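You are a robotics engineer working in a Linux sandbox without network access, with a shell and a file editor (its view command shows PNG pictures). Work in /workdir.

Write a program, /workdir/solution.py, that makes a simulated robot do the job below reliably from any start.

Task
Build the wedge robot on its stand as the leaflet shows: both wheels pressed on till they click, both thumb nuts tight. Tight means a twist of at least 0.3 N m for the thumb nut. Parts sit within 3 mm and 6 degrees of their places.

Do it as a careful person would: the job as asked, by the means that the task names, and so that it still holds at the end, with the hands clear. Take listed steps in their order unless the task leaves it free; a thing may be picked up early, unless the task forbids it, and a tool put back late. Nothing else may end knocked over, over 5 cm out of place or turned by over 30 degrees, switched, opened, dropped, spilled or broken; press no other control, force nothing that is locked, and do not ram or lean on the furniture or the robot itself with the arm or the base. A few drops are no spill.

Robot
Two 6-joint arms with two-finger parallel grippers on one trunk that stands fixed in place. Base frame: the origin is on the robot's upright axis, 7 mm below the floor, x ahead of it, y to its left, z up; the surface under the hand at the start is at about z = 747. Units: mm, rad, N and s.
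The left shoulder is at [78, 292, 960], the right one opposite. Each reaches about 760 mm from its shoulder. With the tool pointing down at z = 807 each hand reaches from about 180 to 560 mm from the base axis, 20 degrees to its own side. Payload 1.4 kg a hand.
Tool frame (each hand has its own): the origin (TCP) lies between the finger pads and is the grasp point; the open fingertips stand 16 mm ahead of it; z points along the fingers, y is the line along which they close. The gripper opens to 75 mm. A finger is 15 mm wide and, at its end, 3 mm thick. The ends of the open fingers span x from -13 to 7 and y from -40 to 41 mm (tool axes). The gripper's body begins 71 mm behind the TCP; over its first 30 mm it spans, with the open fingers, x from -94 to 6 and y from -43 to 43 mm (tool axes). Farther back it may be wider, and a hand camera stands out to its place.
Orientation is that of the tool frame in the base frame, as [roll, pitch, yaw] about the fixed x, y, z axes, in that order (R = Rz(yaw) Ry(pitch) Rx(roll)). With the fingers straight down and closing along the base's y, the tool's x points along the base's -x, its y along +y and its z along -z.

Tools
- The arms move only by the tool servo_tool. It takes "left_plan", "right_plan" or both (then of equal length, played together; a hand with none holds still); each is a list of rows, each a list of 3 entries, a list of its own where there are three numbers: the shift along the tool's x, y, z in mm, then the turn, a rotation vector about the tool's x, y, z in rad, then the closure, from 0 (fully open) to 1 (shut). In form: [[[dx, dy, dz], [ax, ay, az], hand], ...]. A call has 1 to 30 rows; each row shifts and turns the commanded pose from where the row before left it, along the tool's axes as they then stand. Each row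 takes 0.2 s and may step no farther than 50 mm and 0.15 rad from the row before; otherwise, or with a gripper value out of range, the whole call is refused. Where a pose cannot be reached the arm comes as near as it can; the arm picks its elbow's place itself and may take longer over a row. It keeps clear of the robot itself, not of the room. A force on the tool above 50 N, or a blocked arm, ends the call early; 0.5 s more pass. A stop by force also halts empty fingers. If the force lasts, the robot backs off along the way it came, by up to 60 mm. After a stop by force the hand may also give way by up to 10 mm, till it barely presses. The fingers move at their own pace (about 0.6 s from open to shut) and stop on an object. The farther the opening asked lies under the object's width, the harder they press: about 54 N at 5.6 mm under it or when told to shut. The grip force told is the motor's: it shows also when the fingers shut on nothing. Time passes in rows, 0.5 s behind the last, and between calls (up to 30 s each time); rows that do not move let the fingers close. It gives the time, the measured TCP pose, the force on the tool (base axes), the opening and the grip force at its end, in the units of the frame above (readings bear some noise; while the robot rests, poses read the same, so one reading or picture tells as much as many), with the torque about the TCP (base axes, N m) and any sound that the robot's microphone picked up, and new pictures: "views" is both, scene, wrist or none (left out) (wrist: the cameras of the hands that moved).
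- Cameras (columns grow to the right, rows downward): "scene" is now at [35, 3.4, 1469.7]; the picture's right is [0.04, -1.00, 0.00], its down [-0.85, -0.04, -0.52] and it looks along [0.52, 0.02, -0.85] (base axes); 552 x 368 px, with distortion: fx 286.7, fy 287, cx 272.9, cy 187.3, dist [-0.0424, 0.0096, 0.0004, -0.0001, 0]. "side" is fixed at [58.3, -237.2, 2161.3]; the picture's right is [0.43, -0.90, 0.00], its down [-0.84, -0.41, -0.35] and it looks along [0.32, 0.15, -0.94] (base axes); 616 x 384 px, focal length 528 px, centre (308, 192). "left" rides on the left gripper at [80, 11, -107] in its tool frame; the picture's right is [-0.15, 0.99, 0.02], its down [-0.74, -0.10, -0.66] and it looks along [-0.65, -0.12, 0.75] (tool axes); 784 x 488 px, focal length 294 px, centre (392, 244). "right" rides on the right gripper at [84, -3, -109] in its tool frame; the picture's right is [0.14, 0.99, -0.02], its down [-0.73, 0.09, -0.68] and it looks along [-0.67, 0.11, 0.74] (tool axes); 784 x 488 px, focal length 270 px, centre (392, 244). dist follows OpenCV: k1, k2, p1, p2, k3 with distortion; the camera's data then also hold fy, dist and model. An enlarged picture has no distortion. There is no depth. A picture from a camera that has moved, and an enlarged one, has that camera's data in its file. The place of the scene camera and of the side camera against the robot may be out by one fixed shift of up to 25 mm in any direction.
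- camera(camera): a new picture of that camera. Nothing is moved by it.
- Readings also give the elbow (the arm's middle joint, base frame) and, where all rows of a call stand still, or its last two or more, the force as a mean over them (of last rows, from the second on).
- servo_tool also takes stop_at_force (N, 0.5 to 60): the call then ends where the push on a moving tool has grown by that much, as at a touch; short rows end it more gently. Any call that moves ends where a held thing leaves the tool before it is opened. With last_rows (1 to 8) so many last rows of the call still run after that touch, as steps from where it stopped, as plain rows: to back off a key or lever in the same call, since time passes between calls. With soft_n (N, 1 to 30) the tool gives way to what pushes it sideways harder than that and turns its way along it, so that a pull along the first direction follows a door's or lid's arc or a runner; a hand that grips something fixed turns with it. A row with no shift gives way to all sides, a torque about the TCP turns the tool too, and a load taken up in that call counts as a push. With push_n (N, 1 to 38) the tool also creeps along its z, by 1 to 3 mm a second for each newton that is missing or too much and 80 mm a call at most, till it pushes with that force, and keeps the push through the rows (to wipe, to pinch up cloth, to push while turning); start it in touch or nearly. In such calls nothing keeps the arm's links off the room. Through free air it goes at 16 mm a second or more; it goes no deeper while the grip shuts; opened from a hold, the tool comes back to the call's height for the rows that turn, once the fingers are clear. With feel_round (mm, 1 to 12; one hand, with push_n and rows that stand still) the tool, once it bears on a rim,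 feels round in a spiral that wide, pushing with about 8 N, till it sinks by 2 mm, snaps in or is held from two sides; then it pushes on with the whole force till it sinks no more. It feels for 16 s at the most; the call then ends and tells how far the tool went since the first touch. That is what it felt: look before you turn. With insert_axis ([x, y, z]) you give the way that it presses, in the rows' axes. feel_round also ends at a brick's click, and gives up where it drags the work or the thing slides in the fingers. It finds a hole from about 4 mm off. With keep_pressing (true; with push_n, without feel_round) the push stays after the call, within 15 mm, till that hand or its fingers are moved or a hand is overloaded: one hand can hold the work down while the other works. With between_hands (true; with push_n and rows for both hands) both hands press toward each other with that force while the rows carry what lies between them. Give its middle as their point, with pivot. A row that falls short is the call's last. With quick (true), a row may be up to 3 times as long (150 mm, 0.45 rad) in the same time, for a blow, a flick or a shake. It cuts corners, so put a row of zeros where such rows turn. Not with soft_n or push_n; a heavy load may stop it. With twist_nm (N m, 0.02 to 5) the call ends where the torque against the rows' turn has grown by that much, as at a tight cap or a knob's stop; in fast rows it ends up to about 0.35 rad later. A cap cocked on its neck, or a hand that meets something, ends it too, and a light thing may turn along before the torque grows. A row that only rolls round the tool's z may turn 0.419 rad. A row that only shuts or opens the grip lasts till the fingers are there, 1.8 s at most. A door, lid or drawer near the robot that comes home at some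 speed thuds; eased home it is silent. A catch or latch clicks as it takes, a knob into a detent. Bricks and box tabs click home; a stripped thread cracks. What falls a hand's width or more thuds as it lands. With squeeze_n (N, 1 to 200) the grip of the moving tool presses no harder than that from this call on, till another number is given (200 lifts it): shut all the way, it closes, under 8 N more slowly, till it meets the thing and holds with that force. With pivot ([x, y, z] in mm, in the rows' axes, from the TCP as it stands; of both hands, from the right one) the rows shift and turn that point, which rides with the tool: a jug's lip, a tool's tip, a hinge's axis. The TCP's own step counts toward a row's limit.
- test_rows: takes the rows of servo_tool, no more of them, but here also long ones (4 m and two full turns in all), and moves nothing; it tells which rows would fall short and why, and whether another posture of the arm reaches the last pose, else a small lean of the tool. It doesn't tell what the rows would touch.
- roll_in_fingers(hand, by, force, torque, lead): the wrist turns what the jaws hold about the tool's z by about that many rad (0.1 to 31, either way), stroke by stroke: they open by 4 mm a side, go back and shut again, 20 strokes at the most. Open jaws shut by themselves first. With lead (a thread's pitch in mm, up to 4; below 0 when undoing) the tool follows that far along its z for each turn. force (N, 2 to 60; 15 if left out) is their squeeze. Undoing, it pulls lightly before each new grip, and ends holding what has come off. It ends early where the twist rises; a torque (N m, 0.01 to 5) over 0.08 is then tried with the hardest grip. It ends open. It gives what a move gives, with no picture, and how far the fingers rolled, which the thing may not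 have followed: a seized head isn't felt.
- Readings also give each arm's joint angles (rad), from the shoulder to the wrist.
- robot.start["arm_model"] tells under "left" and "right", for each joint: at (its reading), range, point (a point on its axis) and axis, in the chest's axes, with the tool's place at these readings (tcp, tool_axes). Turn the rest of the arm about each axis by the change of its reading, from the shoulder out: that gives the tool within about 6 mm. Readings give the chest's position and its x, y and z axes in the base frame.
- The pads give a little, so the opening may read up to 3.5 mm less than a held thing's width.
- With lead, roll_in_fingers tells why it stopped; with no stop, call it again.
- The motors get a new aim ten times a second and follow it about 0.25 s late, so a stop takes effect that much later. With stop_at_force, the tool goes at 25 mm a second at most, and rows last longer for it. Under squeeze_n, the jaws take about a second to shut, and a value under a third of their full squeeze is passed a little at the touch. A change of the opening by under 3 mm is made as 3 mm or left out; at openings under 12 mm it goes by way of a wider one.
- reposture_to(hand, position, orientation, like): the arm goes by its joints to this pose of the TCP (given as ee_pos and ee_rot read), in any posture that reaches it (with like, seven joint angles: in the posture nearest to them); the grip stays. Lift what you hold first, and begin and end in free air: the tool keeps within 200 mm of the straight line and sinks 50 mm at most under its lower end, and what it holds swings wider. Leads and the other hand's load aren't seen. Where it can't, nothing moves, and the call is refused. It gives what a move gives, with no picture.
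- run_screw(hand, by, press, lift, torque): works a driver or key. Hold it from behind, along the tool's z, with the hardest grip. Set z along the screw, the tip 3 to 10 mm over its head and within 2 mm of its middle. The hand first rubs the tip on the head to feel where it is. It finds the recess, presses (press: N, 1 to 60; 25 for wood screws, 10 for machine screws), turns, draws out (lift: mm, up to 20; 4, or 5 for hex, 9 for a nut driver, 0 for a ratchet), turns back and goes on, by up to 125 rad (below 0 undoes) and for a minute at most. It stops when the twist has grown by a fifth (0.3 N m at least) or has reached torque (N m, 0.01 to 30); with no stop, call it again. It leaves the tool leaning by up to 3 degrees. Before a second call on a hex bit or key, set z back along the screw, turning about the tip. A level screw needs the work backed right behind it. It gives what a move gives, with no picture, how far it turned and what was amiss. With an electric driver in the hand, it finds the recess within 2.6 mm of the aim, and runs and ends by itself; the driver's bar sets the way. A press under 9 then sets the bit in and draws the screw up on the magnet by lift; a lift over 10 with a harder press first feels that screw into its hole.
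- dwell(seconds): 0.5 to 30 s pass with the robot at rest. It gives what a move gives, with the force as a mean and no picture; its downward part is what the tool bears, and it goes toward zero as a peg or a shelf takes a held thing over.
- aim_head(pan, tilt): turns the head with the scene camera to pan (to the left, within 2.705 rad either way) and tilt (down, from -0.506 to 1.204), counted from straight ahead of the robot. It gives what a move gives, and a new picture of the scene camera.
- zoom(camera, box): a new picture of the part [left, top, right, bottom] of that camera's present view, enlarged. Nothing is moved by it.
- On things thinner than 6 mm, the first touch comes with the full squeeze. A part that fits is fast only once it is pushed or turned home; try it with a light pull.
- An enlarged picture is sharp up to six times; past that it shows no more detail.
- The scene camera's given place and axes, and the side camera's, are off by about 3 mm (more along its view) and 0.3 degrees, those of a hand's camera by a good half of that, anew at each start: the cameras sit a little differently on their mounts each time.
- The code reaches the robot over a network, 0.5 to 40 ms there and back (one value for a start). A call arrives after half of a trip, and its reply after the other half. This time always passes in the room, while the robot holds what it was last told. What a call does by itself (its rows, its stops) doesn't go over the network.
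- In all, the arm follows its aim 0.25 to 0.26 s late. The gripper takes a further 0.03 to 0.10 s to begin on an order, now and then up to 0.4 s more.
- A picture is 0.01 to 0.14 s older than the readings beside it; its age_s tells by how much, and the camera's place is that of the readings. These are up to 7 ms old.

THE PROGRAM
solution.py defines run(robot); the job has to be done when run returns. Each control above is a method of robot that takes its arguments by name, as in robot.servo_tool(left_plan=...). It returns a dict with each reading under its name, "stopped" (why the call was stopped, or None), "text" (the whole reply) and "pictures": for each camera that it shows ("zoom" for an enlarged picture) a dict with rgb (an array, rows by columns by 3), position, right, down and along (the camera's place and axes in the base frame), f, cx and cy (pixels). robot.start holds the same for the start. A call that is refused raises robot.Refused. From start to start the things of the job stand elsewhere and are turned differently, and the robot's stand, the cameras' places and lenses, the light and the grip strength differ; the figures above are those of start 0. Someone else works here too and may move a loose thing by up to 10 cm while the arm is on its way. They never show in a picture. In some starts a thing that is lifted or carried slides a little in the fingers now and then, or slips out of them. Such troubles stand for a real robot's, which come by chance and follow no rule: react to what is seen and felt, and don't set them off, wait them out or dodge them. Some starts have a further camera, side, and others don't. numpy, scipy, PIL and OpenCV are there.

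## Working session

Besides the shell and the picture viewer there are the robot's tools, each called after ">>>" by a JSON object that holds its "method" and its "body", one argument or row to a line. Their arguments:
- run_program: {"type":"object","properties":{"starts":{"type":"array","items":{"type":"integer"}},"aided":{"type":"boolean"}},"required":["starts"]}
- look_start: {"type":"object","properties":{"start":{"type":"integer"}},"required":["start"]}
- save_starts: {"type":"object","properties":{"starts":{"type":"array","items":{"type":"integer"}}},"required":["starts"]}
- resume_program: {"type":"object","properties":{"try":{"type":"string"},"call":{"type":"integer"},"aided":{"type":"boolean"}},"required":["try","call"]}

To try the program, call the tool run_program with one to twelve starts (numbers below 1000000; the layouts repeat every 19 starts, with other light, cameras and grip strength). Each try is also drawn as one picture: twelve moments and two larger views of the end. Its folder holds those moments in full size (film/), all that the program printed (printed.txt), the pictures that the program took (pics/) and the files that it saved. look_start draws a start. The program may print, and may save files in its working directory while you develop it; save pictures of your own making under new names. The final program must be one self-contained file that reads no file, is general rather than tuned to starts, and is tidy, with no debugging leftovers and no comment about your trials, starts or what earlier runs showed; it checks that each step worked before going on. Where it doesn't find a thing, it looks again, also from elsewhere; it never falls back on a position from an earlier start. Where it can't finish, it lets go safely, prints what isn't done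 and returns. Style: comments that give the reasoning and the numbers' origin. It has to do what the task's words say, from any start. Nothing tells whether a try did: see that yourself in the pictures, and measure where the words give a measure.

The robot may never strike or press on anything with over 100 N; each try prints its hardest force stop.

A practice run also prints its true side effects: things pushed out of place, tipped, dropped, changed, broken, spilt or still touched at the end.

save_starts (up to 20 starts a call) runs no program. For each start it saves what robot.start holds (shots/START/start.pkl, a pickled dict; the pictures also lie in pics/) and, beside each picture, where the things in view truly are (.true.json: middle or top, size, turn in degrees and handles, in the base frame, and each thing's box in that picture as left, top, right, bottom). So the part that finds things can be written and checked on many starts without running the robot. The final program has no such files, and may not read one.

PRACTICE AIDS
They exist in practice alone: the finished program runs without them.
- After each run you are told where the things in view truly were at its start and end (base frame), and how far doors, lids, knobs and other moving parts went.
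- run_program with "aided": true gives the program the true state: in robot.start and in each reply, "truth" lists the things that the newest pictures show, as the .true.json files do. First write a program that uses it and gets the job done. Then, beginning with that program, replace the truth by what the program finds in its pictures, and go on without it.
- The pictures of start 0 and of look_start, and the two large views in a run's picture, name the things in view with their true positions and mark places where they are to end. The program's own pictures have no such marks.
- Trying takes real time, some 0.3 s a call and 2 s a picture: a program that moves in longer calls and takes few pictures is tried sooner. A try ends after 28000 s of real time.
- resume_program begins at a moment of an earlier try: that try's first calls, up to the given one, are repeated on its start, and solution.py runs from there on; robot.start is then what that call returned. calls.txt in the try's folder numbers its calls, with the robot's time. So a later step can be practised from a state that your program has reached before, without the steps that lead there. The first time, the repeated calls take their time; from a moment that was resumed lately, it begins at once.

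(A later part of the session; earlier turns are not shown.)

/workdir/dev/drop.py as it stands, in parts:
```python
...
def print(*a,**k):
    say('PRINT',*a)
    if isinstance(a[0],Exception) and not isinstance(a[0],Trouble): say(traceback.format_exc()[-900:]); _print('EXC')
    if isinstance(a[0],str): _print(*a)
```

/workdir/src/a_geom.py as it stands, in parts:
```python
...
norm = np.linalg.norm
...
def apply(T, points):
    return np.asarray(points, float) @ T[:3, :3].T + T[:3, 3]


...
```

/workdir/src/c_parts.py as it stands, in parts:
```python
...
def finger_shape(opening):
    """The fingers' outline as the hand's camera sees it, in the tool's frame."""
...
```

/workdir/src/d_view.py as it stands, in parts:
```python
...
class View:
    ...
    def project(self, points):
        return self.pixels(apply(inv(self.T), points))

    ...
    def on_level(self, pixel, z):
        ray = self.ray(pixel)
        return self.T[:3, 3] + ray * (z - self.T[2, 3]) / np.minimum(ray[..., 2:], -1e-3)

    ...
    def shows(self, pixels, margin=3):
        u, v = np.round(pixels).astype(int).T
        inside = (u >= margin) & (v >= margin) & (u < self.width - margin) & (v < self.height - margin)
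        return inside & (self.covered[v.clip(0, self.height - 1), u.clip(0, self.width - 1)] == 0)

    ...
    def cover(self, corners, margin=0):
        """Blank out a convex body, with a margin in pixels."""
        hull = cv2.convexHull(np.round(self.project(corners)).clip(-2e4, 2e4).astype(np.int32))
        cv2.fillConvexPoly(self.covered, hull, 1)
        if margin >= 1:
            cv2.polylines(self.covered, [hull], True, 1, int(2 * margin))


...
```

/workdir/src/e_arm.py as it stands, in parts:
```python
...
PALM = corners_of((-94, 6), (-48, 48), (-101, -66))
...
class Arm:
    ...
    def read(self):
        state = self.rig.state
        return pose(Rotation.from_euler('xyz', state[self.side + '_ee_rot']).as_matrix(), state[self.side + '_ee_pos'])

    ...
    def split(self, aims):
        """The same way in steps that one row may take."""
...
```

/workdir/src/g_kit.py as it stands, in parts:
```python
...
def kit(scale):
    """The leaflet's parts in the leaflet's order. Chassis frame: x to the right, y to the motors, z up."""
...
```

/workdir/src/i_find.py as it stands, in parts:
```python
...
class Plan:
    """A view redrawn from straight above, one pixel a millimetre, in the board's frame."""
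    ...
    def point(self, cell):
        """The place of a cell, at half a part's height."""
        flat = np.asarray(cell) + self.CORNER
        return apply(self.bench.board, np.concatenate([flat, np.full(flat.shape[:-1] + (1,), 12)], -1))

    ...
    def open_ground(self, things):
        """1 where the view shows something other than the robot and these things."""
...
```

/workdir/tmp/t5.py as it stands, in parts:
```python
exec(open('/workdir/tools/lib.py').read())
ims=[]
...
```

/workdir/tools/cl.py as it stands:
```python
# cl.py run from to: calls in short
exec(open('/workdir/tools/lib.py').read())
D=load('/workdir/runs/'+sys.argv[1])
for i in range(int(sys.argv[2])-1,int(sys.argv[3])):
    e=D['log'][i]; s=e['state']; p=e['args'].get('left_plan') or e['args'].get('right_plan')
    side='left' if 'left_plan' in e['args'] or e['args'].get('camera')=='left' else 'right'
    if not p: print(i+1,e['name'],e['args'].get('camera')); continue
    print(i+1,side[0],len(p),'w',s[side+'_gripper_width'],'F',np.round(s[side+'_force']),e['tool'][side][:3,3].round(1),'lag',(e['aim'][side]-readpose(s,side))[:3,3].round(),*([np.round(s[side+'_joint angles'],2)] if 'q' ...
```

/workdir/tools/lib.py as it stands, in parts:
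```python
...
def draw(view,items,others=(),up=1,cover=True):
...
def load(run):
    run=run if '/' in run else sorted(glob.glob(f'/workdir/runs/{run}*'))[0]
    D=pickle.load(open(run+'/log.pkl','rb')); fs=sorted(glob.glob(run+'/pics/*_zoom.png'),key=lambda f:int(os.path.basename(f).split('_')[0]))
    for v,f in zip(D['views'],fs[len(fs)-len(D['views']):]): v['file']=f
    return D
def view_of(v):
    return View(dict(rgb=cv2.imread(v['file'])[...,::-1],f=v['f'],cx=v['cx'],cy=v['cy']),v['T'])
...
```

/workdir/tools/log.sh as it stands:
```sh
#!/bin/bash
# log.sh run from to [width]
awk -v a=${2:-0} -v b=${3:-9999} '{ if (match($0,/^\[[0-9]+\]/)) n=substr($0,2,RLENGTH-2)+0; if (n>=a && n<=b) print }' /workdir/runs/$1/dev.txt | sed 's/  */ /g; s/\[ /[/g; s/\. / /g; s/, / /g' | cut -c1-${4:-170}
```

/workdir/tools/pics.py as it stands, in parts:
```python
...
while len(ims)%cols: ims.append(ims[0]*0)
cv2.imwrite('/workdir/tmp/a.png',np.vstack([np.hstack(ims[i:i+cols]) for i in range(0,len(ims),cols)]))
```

>>> {"method": "run_program", "body": {
  "starts": [2,3,4,9],
  "aided": true
}}

```text
start 2: the program ran to its end; ended at 2689 s after 849 calls; force stops 0; side effects: none; picture: runs/034_start2/film.png
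truly, at the start (base frame, mm): gear motor middle [392.0, 50.0, 757.0], turned 102.0 degrees; gear motor middle [437.0, -214.0, 757.0], turned -100.0 degrees; battery pack middle [358.0, 183.0, 757.0], turned -55.0 degrees; radio receiver middle [388.0, -435.0, 756.0], turned -170.0 degrees; front ramp middle [458.0, 253.0, 762.0], turned -5.0 degrees; top plate middle [524.0, -336.0, 757.0], turned 99.0 degrees; robot wheel middle [287.0, 112.0, 770.0], turned 121.0 degrees; robot wheel middle [341.0, -304.0, 770.0], turned 8.0 degrees; thumb nut middle [363.0, -246.0, 754.0], turned 140.0 degrees; thumb nut middle [244.0, 101.0, 754.0], turned 126.0 degrees; robot chassis middle [419.0, -70.0, 788.0], turned -82.0 degrees; wedge work board middle [409.0, -71.0, 755.0], turned -82.0 degrees
truly, at the end (base frame, mm): gear motor middle [469.0, -31.0, 791.0], turned -19.0 degrees; gear motor middle [463.0, -116.0, 781.0], turned -33.0 degrees; battery pack middle [361.0, 184.0, 757.0], turned -55.0 degrees; radio receiver middle [391.0, -434.0, 756.0], turned -170.0 degrees; front ramp middle [461.0, 254.0, 762.0], turned -5.0 degrees; top plate middle [527.0, -335.0, 757.0], turned 99.0 degrees; robot wheel middle [393.0, -362.0, 770.0], turned 0.0 degrees; robot wheel middle [360.0, 98.0, 770.0], turned 29.0 degrees; thumb nut middle [366.0, -245.0, 754.0], turned 140.0 degrees; thumb nut middle [247.0, 102.0, 754.0], turned 126.0 degrees
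FAILED motor
CRASH 365, in _logged
    if len(LOG)>LIMIT[0] or time.time()-T_START>LIMIT[1]: say('HALT'); raise Halt()
                                                                       ^^^^^^^^^^^^
<run_path>.Halt

start 3: the program ran to its end; ended at 3308 s after 1014 calls; force stops 0; side effects: none; picture: runs/034_start3/film.png
truly, at the start (base frame, mm): gear motor middle [333.0, -10.0, 751.0], turned 90.0 degrees; gear motor middle [311.0, -312.0, 751.0], turned 100.0 degrees; battery pack middle [376.0, 203.0, 750.0], turned -74.0 degrees; radio receiver middle [333.0, 107.0, 749.0], turned 85.0 degrees; front ramp middle [440.0, -1.0, 756.0], turned 119.0 degrees; top plate middle [368.0, -452.0, 750.0], turned -86.0 degrees; robot wheel middle [266.0, 36.0, 763.0], turned -110.0 degrees; robot wheel middle [244.0, -350.0, 763.0], turned -85.0 degrees; thumb nut middle [220.0, -237.0, 747.0], turned 161.0 degrees; thumb nut middle [268.0, -287.0, 747.0], turned 2.0 degrees; robot chassis middle [354.0, -162.0, 780.0], turned -94.0 degrees; wedge work board middle [344.0, -161.0, 749.0], turned -94.0 degrees; wedge robot leaflet middle [678.0, -99.0, 864.0], turned -104.0 degrees
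truly, at the end (base frame, mm): gear motor middle [388.0, -115.0, 774.0], turned -4.0 degrees; gear motor middle [380.0, -215.0, 774.0], turned 176.0 degrees; battery pack middle [336.0, -141.0, 778.0], turned -93.0 degrees; radio receiver middle [333.0, -200.0, 772.0], turned 86.0 degrees; front ramp middle [441.0, 0.0, 756.0], turned 119.0 degrees; top plate middle [366.0, -452.0, 750.0], turned -86.0 degrees; robot wheel middle [390.0, -88.0, 774.0], turned 176.0 degrees; robot wheel middle [379.0, -242.0, 774.0], turned -4.0 degrees; thumb nut middle [220.0, -237.0, 747.0], turned 161.0 degrees; thumb nut middle [268.0, -287.0, 747.0], turned 2.0 degrees; robot chassis middle [351.0, -162.0, 780.0], turned -94.0 degrees
CRASH 365, in _logged
    if len(LOG)>LIMIT[0] or time.time()-T_START>LIMIT[1]: say('HALT'); raise Halt()
                                                                       ^^^^^^^^^^^^
<run_path>.Halt

start 4: the program ran to its end; ended at 2270 s after 929 calls; force stops 0; side effects: the hand isn't clear of wedge nut0; picture: runs/034_start4/film.png
truly, at the start (base frame, mm): gear motor middle [409.0, 137.0, 754.0], turned -118.0 degrees; gear motor middle [419.0, -168.0, 754.0], turned 122.0 degrees; battery pack middle [338.0, 117.0, 754.0], turned -67.0 degrees; radio receiver middle [305.0, -245.0, 753.0], turned -25.0 degrees; front ramp middle [538.0, 144.0, 759.0], turned -110.0 degrees; top plate middle [527.0, -359.0, 754.0], turned -171.0 degrees; robot wheel middle [341.0, 191.0, 767.0], turned -7.0 degrees; robot wheel middle [330.0, -202.0, 767.0], turned 178.0 degrees; thumb nut middle [264.0, -381.0, 751.0], turned 166.0 degrees; thumb nut middle [435.0, 271.0, 751.0], turned -40.0 degrees
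truly, at the end (base frame, mm): gear motor middle [473.0, 41.0, 778.0], turned 4.0 degrees; gear motor middle [467.0, -62.0, 778.0], turned -174.0 degrees; battery pack middle [422.0, 13.0, 777.0], turned -93.0 degrees; radio receiver middle [461.0, -182.0, 757.0], turned 177.0 degrees; front ramp middle [349.0, -5.0, 775.0], turned -93.0 degrees; top plate middle [437.0, -9.0, 801.0], turned -93.0 degrees; robot wheel middle [474.0, 68.0, 778.0], turned 177.0 degrees; robot wheel middle [465.0, -90.0, 778.0], turned 175.0 degrees; thumb nut middle [498.0, -13.0, 807.0], turned -153.0 degrees; thumb nut middle [375.0, -6.0, 807.0], turned -92.0 degrees; robot chassis middle [436.0, -9.0, 784.0], turned -93.0 degrees; wedge work board middle [429.0, -8.0, 752.0], turned -92.0 degrees; wedge robot leaflet middle [758.0, 96.0, 867.0], turned -85.0 degrees
FAILED receiver
Not done: receiver.

start 9: the program ran to its end; ended at 3060 s after 800 calls; force stops 0; side effects: none; picture: runs/034_start9/film.png
truly, at the start (base frame, mm): gear motor middle [397.0, 171.0, 755.0], turned 172.0 degrees; gear motor middle [495.0, -101.0, 755.0], turned -89.0 degrees; battery pack middle [270.0, 273.0, 754.0], turned -177.0 degrees; radio receiver middle [407.0, 321.0, 753.0], turned -166.0 degrees; front ramp middle [489.0, 243.0, 760.0], turned -78.0 degrees; top plate middle [600.0, -307.0, 754.0], turned -68.0 degrees; robot wheel middle [319.0, 184.0, 767.0], turned 130.0 degrees; robot wheel middle [398.0, -175.0, 767.0], turned -153.0 degrees; thumb nut middle [304.0, -71.0, 746.0], turned 53.0 degrees; thumb nut middle [364.0, -147.0, 751.0], turned 115.0 degrees; robot chassis middle [465.0, 20.0, 784.0], turned -76.0 degrees; wedge work board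 middle [456.0, 17.0, 753.0], turned -76.0 degrees
truly, at the end (base frame, mm): gear motor middle [506.0, -23.0, 778.0], turned -165.0 degrees; gear motor middle [484.0, 77.0, 778.0], turned 128.0 degrees; battery pack middle [443.0, 37.0, 778.0], turned 103.0 degrees; radio receiver middle [456.0, -22.0, 777.0], turned -77.0 degrees; front ramp middle [299.0, -15.0, 760.0], turned -69.0 degrees; top plate middle [599.0, -306.0, 754.0], turned -68.0 degrees; robot wheel middle [512.0, -50.0, 778.0], turned -168.0 degrees; robot wheel middle [478.0, 103.0, 778.0], turned -168.0 degrees; thumb nut middle [290.0, -87.0, 743.0], turned 19.0 degrees; thumb nut middle [364.0, -146.0, 751.0], turned 115.0 degrees; robot chassis middle [463.0, 20.0, 784.0], turned -78.0 degrees; wedge work board middle [455.0, 19.0, 753.0], turned -76.0 degrees
CRASH 365, in _logged
    if len(LOG)>LIMIT[0] or time.time()-T_START>LIMIT[1]: say('HALT'); raise Halt()
                                                                       ^^^^^^^^^^^^
<run_path>.Halt
```

```bash
cd /workdir; cat > tools/ev.sh <<'EOF'
#!/bin/bash
# ev.sh run [from to]: the main events
/workdir/tools/log.sh $1 ${2:-0} ${3:-9999} 130 | grep -E "DROP|PRINT|mount| add |odd_holds" | grep -v "PRINT dropped" | sed 's/PRINT //; s/chassis-rel tcp//; s/mount ed/OK/; s/the //g' | awk '{printf "%s; ",$0} END{print ""}'
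EOF
chmod +x tools/ev.sh; for r in 2 3 4 9; do echo == $r; tools/ev.sh 034_start$r 60 | cut -c1-2300; done
```

```text
== 2
[70] DROP motor 38 motor[461 -16 792] y-26 t67  [-68 10 88.]; [78] add motor@[627 -248 747.]; [82] add motor@[518 -230 758.]; [129] motor does not find its seat; [185] motor does not find its seat; [241] motor does not find its seat; [300] motor does not find its seat; [359] motor does not find its seat; [417] motor does not find its seat; [474] motor does not find its seat; [530] motor does not find its seat; [542] FAILED motor; [568] OK motor t=2288; [604] DROP wheel 42 wheel[438 42 770] y5 t90  [-105 31 69.]; [609] add wheel@[440 41 771.]; [737] add motor@[331 -491 748.]; [774] add motor@[394 -364 758.]; [781] add motor@[410 -360 740.]; [785] add motor@[507 -99 758.]; [785] odd_holds 0; [785] there is no room to grip motor; [814] add motor@[470 -33 791.]; [829] DROP motor 107 motor[469 -31 791] y-19 t72  [-33 41 90.]; 
== 3
[67] DROP motor 16 motor[389 -119 776] y87 t101  [-42 31 85.]; [93] add motor@[396 -129 775.]; [93] odd_holds 2; [119] add motor@[397 -129 770.]; [119] odd_holds 1; [164] OK motor t=571; [177] DROP motor 35 motor[393 -250 751] y119 t90  [71 19 93.]; [182] add motor@[404 -246 746.]; [182] odd_holds 1; [229] OK motor t=704; [242] DROP wheel 105 wheel[348 -9 748] y31 t180  [-133 -40 99.]; [247] add wheel@[354 -6 747.]; [263] OK motor t=748; [263] odd_holds 1; [315] OK wheel t=892; [343] DROP wheel 78 wheel[367 -290 763] y88 t90  [128 20 96.]; [348] add wheel@[376 -286 762.]; [361] OK motor t=959; [393] OK wheel t=1050; [403] DROP receiver 17 receiver[336 -199 772] y86 t0  [40 -15 73.]; [418] add receiver@[345 -200 765.]; [434] add receiver@[344 -198 770.]; [447] DROP receiver 59 receiver[334 -200 772] y86 t0  [36 -16 68.]; [462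] add receiver@[343 -201 765.]; [478] add receiver@[342 -199 770.]; [513] OK receiver t=1251; [526] DROP battery 65 battery[312 7 755] y133 t90  [-75 14 97.]; [532] add battery@[666 -292 737.]; [545] add battery@[319 10 754.]; [550] odd_holds 4; [589] battery could not be picked up; [629] DROP battery 25 battery[336 -141 778] y-93 t9  [-22 -18 80.]; [642] add battery@[631 -221 742.]; [656] add battery@[631 -221 742.]; [670] add battery@[627 -221 747.]; [684] add battery@[627 -221 746.]; [700] add battery@[627 -221 746.]; [715] add battery@[627 -221 747.]; [717] battery could not be picked up; [732] add battery@[627 -221 747.]; [746] add battery@[627 -221 747.]; [760] add battery@[627 -221 747.]; [775] add battery@[627 -221 747.]; [781] battery could not be picked up; [793] add battery@[627 -221 746.]; [807] add battery@[627 -221 747.]; [821] add battery@[627 -221 747.]; [836] add battery@[627 -221 747.]; [850] add battery@[627 -221 747.]; [852] battery could not be picked up; [867] add battery@[627 -221 747.]; [881] add battery@[627 -221 747.]; [895] add battery@[627 -221 747.]; [911] add battery@[627 -221 746.]; [916] battery could not be picked up; [928] add battery@[627 -221 746.]; [943] add battery@[631 -221 742.]; [957] add battery@[627 -221 747.]; [972] add battery@[625 -221 749.]; [976] add battery@[613 -224 753.]; [988] add battery@[627 -221 746.]; [994] battery could not be picked up; [1006] add battery@[627 -221 747.]; 
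== 4
[68] DROP motor 123 motor[405 141 754] y-132 t90  [-146 -34 52.]; [73] add motor@[395 145 755.]; [109] OK motor t=233; [121] DROP motor 69 motor[428 -122 754] y-155 t90  [107 2 97.]; [126] add motor@[419 -120 755.]; [160] OK motor t=337; [186] DROP wheel 127 wheel[389 132 751] y-85 t0  [-174 -53 95.]; [191] add wheel@[379 135 752.]; [207] OK motor t=407; [207] odd_holds 2; [265] OK wheel t=555; [279] DROP wheel 15 wheel[466 -118 767] y171 t90  [106 36 48.]; [284] add wheel@[456 -115 767.]; [298] OK motor t=613; [330] OK wheel t=703; [340] DROP receiver 81 receiver[363 -131 753] y-91 t0  [115 -43 92.]; [345] add receiver@[356 -129 749.]; [355] DROP receiver 52 receiver[395 -133 753] y80 t180  [75 -35 92.]; [360] add receiver@[385 -132 756.]; [382] add receiver@[383 -236 753.]; [438] receiver could not be picked up; [476] add receiver@[453 -185 758.]; [480] receiver could not be picked up; [501] receiver could not be picked up; [522] receiver could not be picked up; [543] receiver could not be picked up; [564] receiver could not be picked up; [585] receiver could not be picked up; [588] FAILED receiver; [602] DROP battery 105 battery[364 91 754] y-74 t0  [-97 -77 91.]; [607] add battery@[354 94 755.]; [620] DROP battery 27 battery[424 14 781] y-91 t14  [-19 -18 82.]; [636] add battery@[417 34 774.]; [639] battery is not seen where it was left; [654] add battery@[415 19 781.]; [694] OK battery t=1812; [704] DROP ramp 114 ramp[380 121 768] y-130 t7  [-111 -73 100.]; [709] add ramp@[370 125 768.]; [719] DROP ramp 73 ramp[329 74 759] y-96 t0  [-65 -86 101.]; [724] add ramp@[318 76 759.]; [754] OK ramp t=1914; [763] right arm was stopped: stopped in row 7 (right hand): held thing left tool; commanded pose is now ; [768] add plate@[519 -314 756.]; [779] DROP plate 65 plate[469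 -72 812] y-104 t8  [61 34 91.]; [798] add plate@[460 -68 815.]; [833] OK plate t=2168; [845] DROP nut 59 nut[409 45 802] y-81 t0  [-51 -33 89.]; [860] add nut@[399 48 802.]; [886] OK nut t=2287; [897] DROP nut 104 nut[504 -105 751] y-26 t0  [104 76 90.]; [902] add nut@[496 -105 751.]; [929] OK nut t=2412; [929] Not done: receiver.; 
== 9
[99] DROP motor 114 motor[364 171 755] y87 t90  [-160 11 94.]; [104] add motor@[354 173 757.]; [137] OK motor t=277; [150] DROP motor 41 motor[485 22 781] y-87 t84  [6 56 96.]; [177] add motor@[477 23 779.]; [216] OK motor t=532; [242] DROP wheel 80 wheel[488 32 788] y56 t38  [-65 30 99.]; [265] OK motor t=625; [282] add wheel@[479 35 790.]; [282] odd_holds 5; [310] add wheel@[479 35 789.]; [310] odd_holds 5; [332] add wheel@[479 34 791.]; [332] odd_holds 6; [357] add wheel@[479 34 791.]; [412] OK wheel t=1096; [426] DROP wheel 102 wheel[513 -155 767] y-172 t90  [180 7 95.]; [431] add wheel@[506 -154 769.]; [449] OK motor t=1145; [485] OK wheel t=1247; [496] DROP receiver 95 receiver[482 68 798] y125 t0  [-41 29 94.]; [510] add receiver@[473 70 795.]; [526] DROP receiver 119 receiver[466 61 783] y115 t62  [-45 28 81.]; [540] add receiver@[457 64 784.]; [580] OK receiver t=1400; [591] DROP battery 113 battery[386 135 754] y-121 t0  [-126 -40 91.]; [596] add battery@[377 137 756.]; [608] DROP battery 120 battery[381 133 754] y-120 t0  [-131 -51 48.]; [613] add battery@[371 134 756.]; [647] OK battery t=1511; [657] DROP ramp 8 ramp[299 -15 760] y-69 t174  [-1 -104 84.]; [675] add ramp@[293 -13 762.]; [694] add ramp@[293 -13 762.]; [713] add ramp@[293 -13 763.]; [734] add ramp@[293 -13 762.]; [753] add ramp@[293 -13 762.]; [772] add ramp@[293 -13 762.]; [791] add ramp@[293 -13 762.];  view = self.rig.picture(self.side self.tool @ self.mount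 point radius); 
```

```bash
cd /workdir && tools/log.sh 034_start2 71 86 110; tools/log.sh 034_start4 360 505 120 | grep -v clings | awk 'NR<=48'; echo; grep -h " identify" runs/0{28,30,34}*/dev.txt | awk '{split($4,a,"/"); if(a[1]>.6) printf "%s %.2f\n",$3,int(a[1]*20)/20}' | sort | uniq -c | awk '{printf "%s:%s:%s ",$2,$3,$1}'
```

```text
[75] identify motor 0.22/213 [580 -71 759.]
[76] identify motor 0.49/117 [236 -54 759.]
[77] identify motor 0.38/235 [247 -122 759.]
[78] identify motor 0.61/86 [601 -213 759.]
[78] add motor@[627 -248 747.]
[78] next_move motor@[442 -215 758.] right cost 5.4 w 22 open 44 lean -10 last True to [445 0 782.]
[80] identify motor 0.17/196 [442 -215 758.]
[82] identify motor 0.85/233 [519 -231 759.]
[82] add motor@[518 -230 758.]
[82] check False motor@[442 -215 758.] faced False moto 0.85/233
[82] take False width 44.0
[82] next_move motor@[518 -230 758.] right cost 5.4 w 22 open 44 lean -10 last True to [445 0 782.]
[84] check True motor@[517 -229 755.] faced True moto 0.82/225
[360] identify receiver 0.83/67 [385 -127 756.]
[360] add receiver@[385 -132 756.]
[361] visit receiver@[385 -132 756.] right [350 -130 796.]
[362] identify receiver 0.79/116 [385 -132 756.]
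[362] check False receiver@[390 -131 752.] faced True rece 0.79/116
[362] next_move receiver@[390 -131 752.] right cost 7.5 w 24 open 46 lean -40 last False to [380 -239 758.]
[364] check True receiver@[387 -128 751.] faced True rece 0.96/109
[368] take True width 22.6
[377] set_down 
[377] next_move receiver@[382 -229 755.] right cost 10.2 w 24 open 46 lean 50 last True to [413 -45 768.]
[380] identify receiver 0.68/95 [382 -229 755.]
[382] identify receiver 0.68/95 [380 -237 756.]
[382] add receiver@[383 -236 753.]
[382] check False receiver@[382 -229 755.] faced True rece 0.73/93
[382] take False width 45.6
[383] visit receiver@[383 -236 753.] right [376 -281 781.]
[384] identify receiver 0.96/111 [383 -236 753.]
[384] check False receiver@[382 -235 755.] faced True rece 0.96/111
[384] next_move receiver@[382 -235 755.] right cost 8.9 w 24 open 46 lean 50 last True to [413 -45 768.]
[386] check True receiver@[382 -236 757.] faced True rece 0.75/89
[394] take False width 45.6
[394] next_move receiver@[382 -236 757.] right cost 7.6 w 24 open 46 lean -40 last False to [380 -239 758.]
[397] check True receiver@[381 -236 754.] faced True rece 0.94/88
[401] take True width 22.8
[409] set_down 
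[409] next_move receiver@[382 -230 755.] right cost 12.3 w 24 open 46 lean 50 last True to [413 -45 768.]
[412] check True receiver@[382 -236 757.] faced True rece 0.94/88
[420] take False width 45.6
[420] next_move receiver@[382 -236 757.] right cost 7.6 w 24 open 46 lean -40 last False to [380 -239 758.]
[423] check True receiver@[381 -237 753.] faced True rece 0.94/88
[427] take True width 22.6
[435] set_down 
[435] next_move receiver@[382 -230 755.] right cost 14.6 w 24 open 46 lean 50 last True to [413 -45 768.]
[438] identify receiver 0.96/87 [382 -230 755.]
[438] check False receiver@[381 -238 756.] faced False rece 0.96/87
[438] take False width 45.6
[438] PRINT the receiver could not be picked up
[442] visit receiver@[381 -238 756.] right [375 -282 786.]
[443] identify receiver 0.78/116 [381 -238 756.]
[443] check False receiver@[382 -235 755.] faced True rece 0.78/116
[443] next_move receiver@[382 -235 755.] right cost 13.8 w 24 open 46 lean 50 last True to [413 -45 768.]
[445] identify receiver 0.95/87 [382 -235 755.]
[445] check False receiver@[381 -239 756.] faced False rece 0.95/87
[445] take False width 45.6
[446] visit receiver@[381 -239 756.] right [388 -274 795.]
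[447] identify receiver 0.76/116 [381 -239 756.]
[447] check True receiver@[381 -235 754.] faced True rece 0.76/116
[447] next_move receiver@[381 -235 754.] right cost 7.6 w 24 open 46 lean -40 last False to [380 -239 758.]

battery:0.60:6 battery:0.65:30 battery:0.70:10 battery:0.75:7 battery:0.80:1 battery:0.85:4 battery:0.90:5 battery:0.95:17 motor:0.60:2 motor:0.65:4 motor:0.70:10 motor:0.75:10 motor:0.80:8 motor:0.85:12 motor:0.90:2 motor:0.95:2 nut:0.60:3 nut:0.90:2 nut:0.95:31 nut:1.00:2 plate:0.85:4 plate:0.90:9 plate:0.95:5 ramp:0.75:6 ramp:0.80:2 ramp:0.85:5 ramp:0.90:9 ramp:0.95:3 receiver:0.65:2 receiver:0.75:3 receiver:0.80:1 receiver:0.85:6 receiver:0.90:12 receiver:0.95:11 wheel:0.80:1 wheel:0.85:5 wheel:0.90:6 wheel:0.95:23 wheel:1.00:15 
```

```bash
cd /workdir && cat > tools/multi.py <<'EOF'
# multi.py run:n ... [cols=4] : best fit of each view drawn
exec(open('/workdir/tools/lib.py').read())
ims=[]; cols=4; C={}
for a in sys.argv[1:]:
    if a.startswith('cols='): cols=int(a[5:]); continue
    if ':' in a: r,a=a.split(':')
    if r not in C: C[r]=load('/workdir/runs/'+r)
    D=C[r]; S={k.name:k.shape for k in kit(D['scale'])}
    v=min(D['views'],key=lambda v:abs(v['n']-int(a))); V=view_of(v); F=[x for x in v['fits'] if x[0] in S]
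    x=max(F,key=lambda x:x[2]-15/max(x[3],15)) if F else None
    im=draw(V,[(S[x[0]],V.T@x[1])] if x else []); W=1500//cols; im=cv2.resize(im,(W,int(W*.64)),interpolation=cv2.INTER_AREA)
    cv2.putText(im,f"{r[4:]} {v['n']} "+(f'{x[0]} {x[2]:.2f}/{x[3]:.0f}' if x else ''),(2,12),0,.45,(255,255,0),1); ims.append(im)
while len(ims)%cols: ims.append(ims[0]*0)
cv2.imwrite('/workdir/tmp/a.png',np.vstack([np.hstack(ims[i:i+cols]) for i in range(0,len(ims),cols)])[...,::-1])
EOF
python3 tools/multi.py 034_start2:74 78 82 774 034_start3:642 550 034_start4:360 382 476 484 034_start9:282 675 cols=4
```

```text
(no output)
```

View /workdir/tmp/a.png

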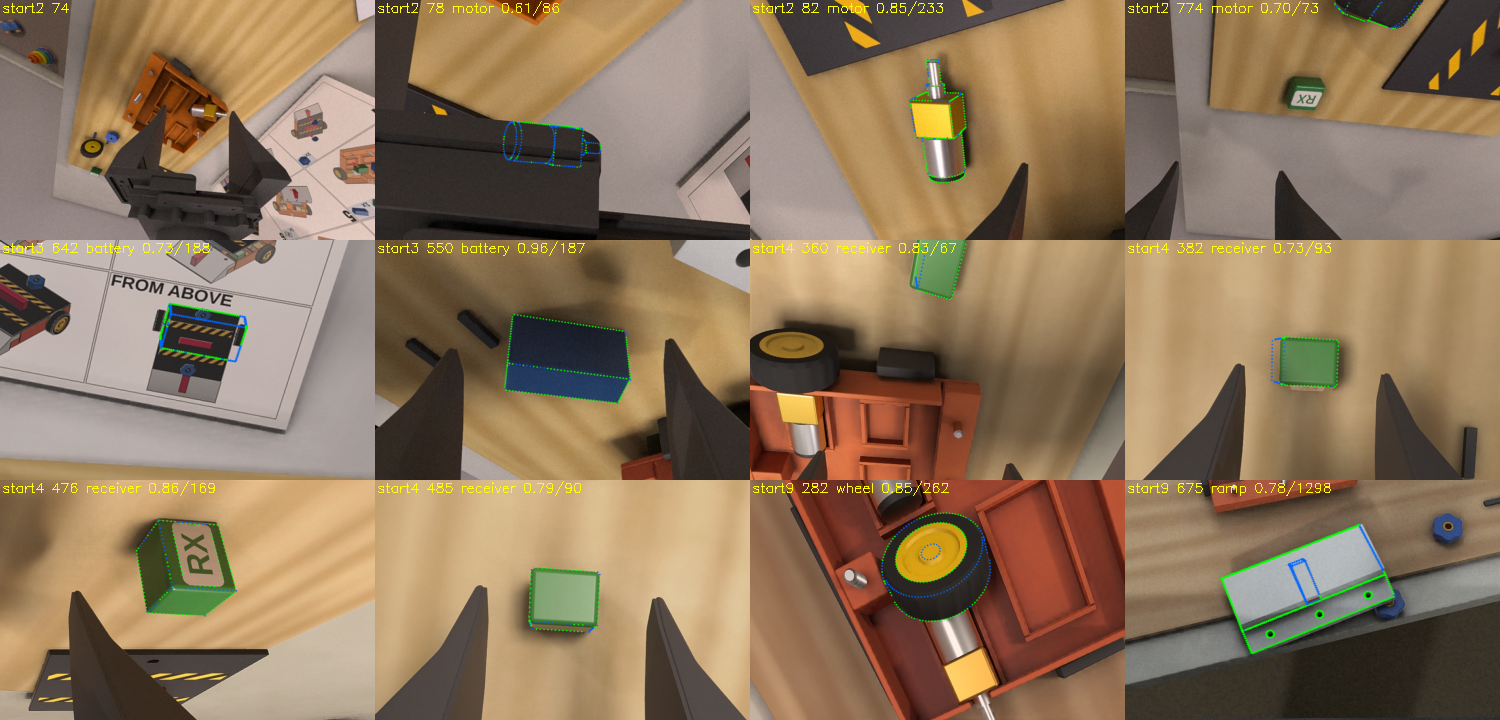

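```bash
cd /workdir && python3 tools/cl.py 034_start4 385 394 receiver | cut -c1-200; python3 tools/cl.py 034_start4 411 420 receiver | cut -c1-200; tools/log.sh 034_start3 545 629 110 | grep -E "next_move|take|check" | head -24; tools/log.sh 034_start9 283 292 110 | head -6; tools/log.sh 034_start3 418 437 130 | grep -v identify
```

```text
385 r 20 w 45.6 F [-1.  0.  0.] [ 383.9 -218.5  810.7] lag [-1. -0. -3.] ([390.0, -238.0, 757.0], 165.0, 90)
386 zoom right
387 r 8 w 45.4 F [-3. -4.  6.] [ 381.6 -221.2  773.7] lag [  0.   1. -10.] ([390.0, -238.0, 757.0], 108.0, 90)
388 r 2 w 45.4 F [-2. -0.  5.] [ 381.7 -220.7  774.8] lag [  1.   2. -17.] ([390.0, -238.0, 757.0], 141.0, 90)
389 r 2 w 45.1 F [-4. -1. 10.] [ 382.1 -220.8  774.6] lag [  0.   3. -23.] ([390.0, -238.0, 757.0], 132.0, 90)
390 r 2 w 45.4 F [-2.  0. 10.] [ 382.5 -219.8  774.4] lag [  0.   2. -28.] ([390.0, -238.0, 757.0], 101.0, 90)
391 r 2 w 45.1 F [-4. -1. 12.] [ 382.7 -219.8  773.9] lag [ -0.   3. -34.] ([390.0, -238.0, 757.0], 91.0, 90)
392 r 5 w 45.6 F [ 0. -0.  0.] [ 380.7 -222.2  777.4] lag [ 2.  2. -3.] ([390.0, -238.0, 757.0], 157.0, 90)
393 r 2 w 45.6 F [-0. -0.  1.] [ 380.7 -222.2  777.4] lag [ 2.  2. -3.] ([390.0, -238.0, 757.0], 157.0, 90)
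394 r 4 w 45.6 F [ 1.  1. -1.] [ 382.  -220.6  790.7] lag [0. 1. 1.] ([390.0, -238.0, 757.0], 165.0, 90)
411 r 17 w 45.6 F [1. 0. 1.] [ 381.5 -214.7  811.1] lag [-0.  1. -3.] ([391.0, -237.0, 757.0], 165.0, 90)
412 zoom right
413 r 8 w 45.6 F [-2. -1.  4.] [ 382.8 -219.8  774.3] lag [ -1.   1. -11.] ([391.0, -237.0, 757.0], 123.0, 90)
414 r 2 w 45.4 F [-2. -0.  6.] [ 382.3 -219.   774.2] lag [ -0.   1. -17.] ([391.0, -237.0, 757.0], 102.0, 90)
415 r 2 w 45.6 F [-3. -2. 10.] [ 383.  -219.2  773.8] lag [ -1.   1. -22.] ([391.0, -237.0, 757.0], 73.0, 90)
416 r 2 w 45.4 F [-3.  0. 12.] [ 383.3 -219.   773.6] lag [ -2.   1. -28.] ([391.0, -237.0, 757.0], 89.0, 90)
417 r 2 w 45.1 F [-5. -1. 14.] [ 383.8 -218.8  773.5] lag [ -3.   1. -34.] ([391.0, -237.0, 757.0], 89.0, 90)
418 r 5 w 45.6 F [ 2.  2. -1.] [ 382.8 -219.9  776.9] lag [ 1.  1. -3.] ([391.0, -237.0, 757.0], 158.0, 90)
419 r 2 w 45.6 F [ 2.  0. -0.] [ 382.8 -219.9  776.8] lag [ 1.  1. -3.] ([391.0, -237.0, 757.0], 157.0, 90)
420 r 4 w 45.6 F [ 0.  0. -1.] [ 382.8 -219.2  790.7] lag [-1.  0.  1.] ([391.0, -237.0, 757.0], 165.0, 90)
[548] check False battery@[314 10 752.] faced False batt 0.99/184
[550] check True battery@[316 9 752.] faced True batt 0.96/187
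[550] next_move battery@[316 9 752.] left cost 9.4 w 54 open 75 lean -40 last False to [330 150 753.]
[553] check True battery@[316 11 752.] faced True batt 0.80/164
[558] take True width 53.2
[567] next_move battery@[339 159 757.] left cost 7.0 w 54 open 75 lean 45 last False to [335 159 739.]
[570] check False battery@[337 161 749.] faced False batt 0.95/156
[570] take False width 73.2
[574] check False battery@[344 162 753.] faced False batt 0.97/183
[579] check False battery@[339 160 751.] faced False batt 0.97/293
[584] check False battery@[343 162 753.] faced False batt 0.96/186
[589] check True battery@[339 161 751.] faced True batt 0.99/289
[592] next_move battery@[339 161 751.] left cost 8.2 w 54 open 75 lean 50 last False to [335 159 739.]
[594] check False battery@[337 159 751.] faced False batt 0.92/153
[594] take False width 73.2
[598] check False battery@[344 162 752.] faced False batt 0.91/184
[600] check True battery@[342 162 752.] faced True batt 0.96/178
[600] next_move battery@[342 162 752.] left cost 7.1 w 54 open 75 lean 45 last False to [335 159 739.]
[604] check True battery@[338 161 752.] faced True batt 0.92/259
[610] take True width 52.8
[619] next_move battery@[340 157 747.] left cost 4.0 w 54 open 75 lean 15 last True to [346 -136 762.]
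[621] check True battery@[340 157 747.] faced True batt 0.99/294
[625] take True width 52.8
[286] identify wheel 0.49/59 [479 35 790.]
[288] identify wheel 0.93/285 [400 -252 758.]
[289] identify wheel 0.93/285 [396 -294 758.]
[290] identify wheel 0.93/270 [386 -165 758.]
[291] identify wheel 0.18/241 [416 -157 758.]
[292] identify wheel 0.93/285 [398 -336 758.]
[418] add receiver@[345 -200 765.]
[419] visit receiver@[345 -200 765.] right [335 -259 819.]
[420] inspect [-8.7 -0.7 7.1 0 90 0.4] rece 0.66/70 chas 0.71/1754 receiver[336 -199 772] y86 t0 chassis[354 -162 780] y-94 t0
[421] visit receiver@[345 -196 769.] right [336 -255 824.]
[423] check False receiver@[345 -196 769.] faced False 
[432] visit receiver@[345 -196 769.] left [334 -137 877.]
[434] add receiver@[344 -198 770.]
[434] next_move receiver@[344 -198 770.] right cost 2.3 w 23 open 45 lean -0 last True to [346 -196 761.]
```

```bash
cd /workdir && cat > tmp/t6.py <<'EOF'
exec(open('/workdir/tools/lib.py').read())
import re
for run in sorted(glob.glob('/workdir/runs/034_*')):
    D=load(run); K={k.name:k for k in kit(D['scale'])}; out=[]
    class B: board=D['board']
    for l in open(run+'/dev.txt'):
        m=re.match(r'\[(\d+)\] DROP (\w+) \d+ \w+\[(.*?)\]',l)
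        if not m: continue
        n=int(m[1]); t=np.array(m[3].split(','),float); v=[v for v in D['views'] if v['n']>n][0]; V=view_of(v); side=v['camera']
        for c in finger_shape(round(v['width'][side])).hulls+[PALM]: V.cover(apply(v['tool'][side],c),3)
        P=Plan(B,V); near=v['tool'][side][:3,3]
        ch=[x for e in D['log'][:n] for x in e['truth'] or [] if 'chassis' in x['name']][-1]; t[:2]+=D['place'][:2,3]-ch['centre'][:2]
        tp=V.on_level(V.project(t),D['board'][2,3]+12); res=[]
        for mode in (0,1) if m[2]=='motor' else (0,):
            cue=P.cue(K[m[2]].cue)
            if mode:
                r,g,b=P.colour.transpose(2,0,1)/(P.colour.max(2)+30); cue=np.maximum(cue-6*np.maximum(r-g-.22,0),0)
            lk=np.exp(-(norm((P.point(Plan.CELLS)-near)[...,:2],axis=2)/110)**2)*P.open_ground([]); rank='X'
            for k in range(6):
                c=cv2.GaussianBlur(cue*lk,(0,0),8); u,w=np.unravel_index(c.argmax(),c.shape)[::-1]
                if norm(P.point((u,w))-tp)<28: rank=k+1; break
                cv2.circle(lk,(int(u),int(w)),28,0,-1)
            res.append(str(rank))
        out.append(f"{m[2][:3]}{n}:{'/'.join(res)}{'' if V.shows(V.project(t[None]))[0] else 'h'}")
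    print(*out)
EOF
python3 tmp/t6.py; python3 tools/multi.py 034_start9:286 313 034_start3:97 420 cols=4
```

```text
mot70:1/1 whe604:1 mot829:1/1
mot67:1/1 mot177:1/3 whe242:1 whe343:1 rec403:1 rec447:1 bat526:Xh bat629:1
mot68:2/2 mot121:2/2 whe186:1 whe279:1 rec340:1 rec355:1 bat602:1 bat620:1 ram704:1 ram719:1 pla779:1 nut845:1 nut897:1
mot99:4/3 mot150:1/1 whe242:1 whe426:1 rec496:1 rec526:1 bat591:1 bat608:1 ram657:X
```

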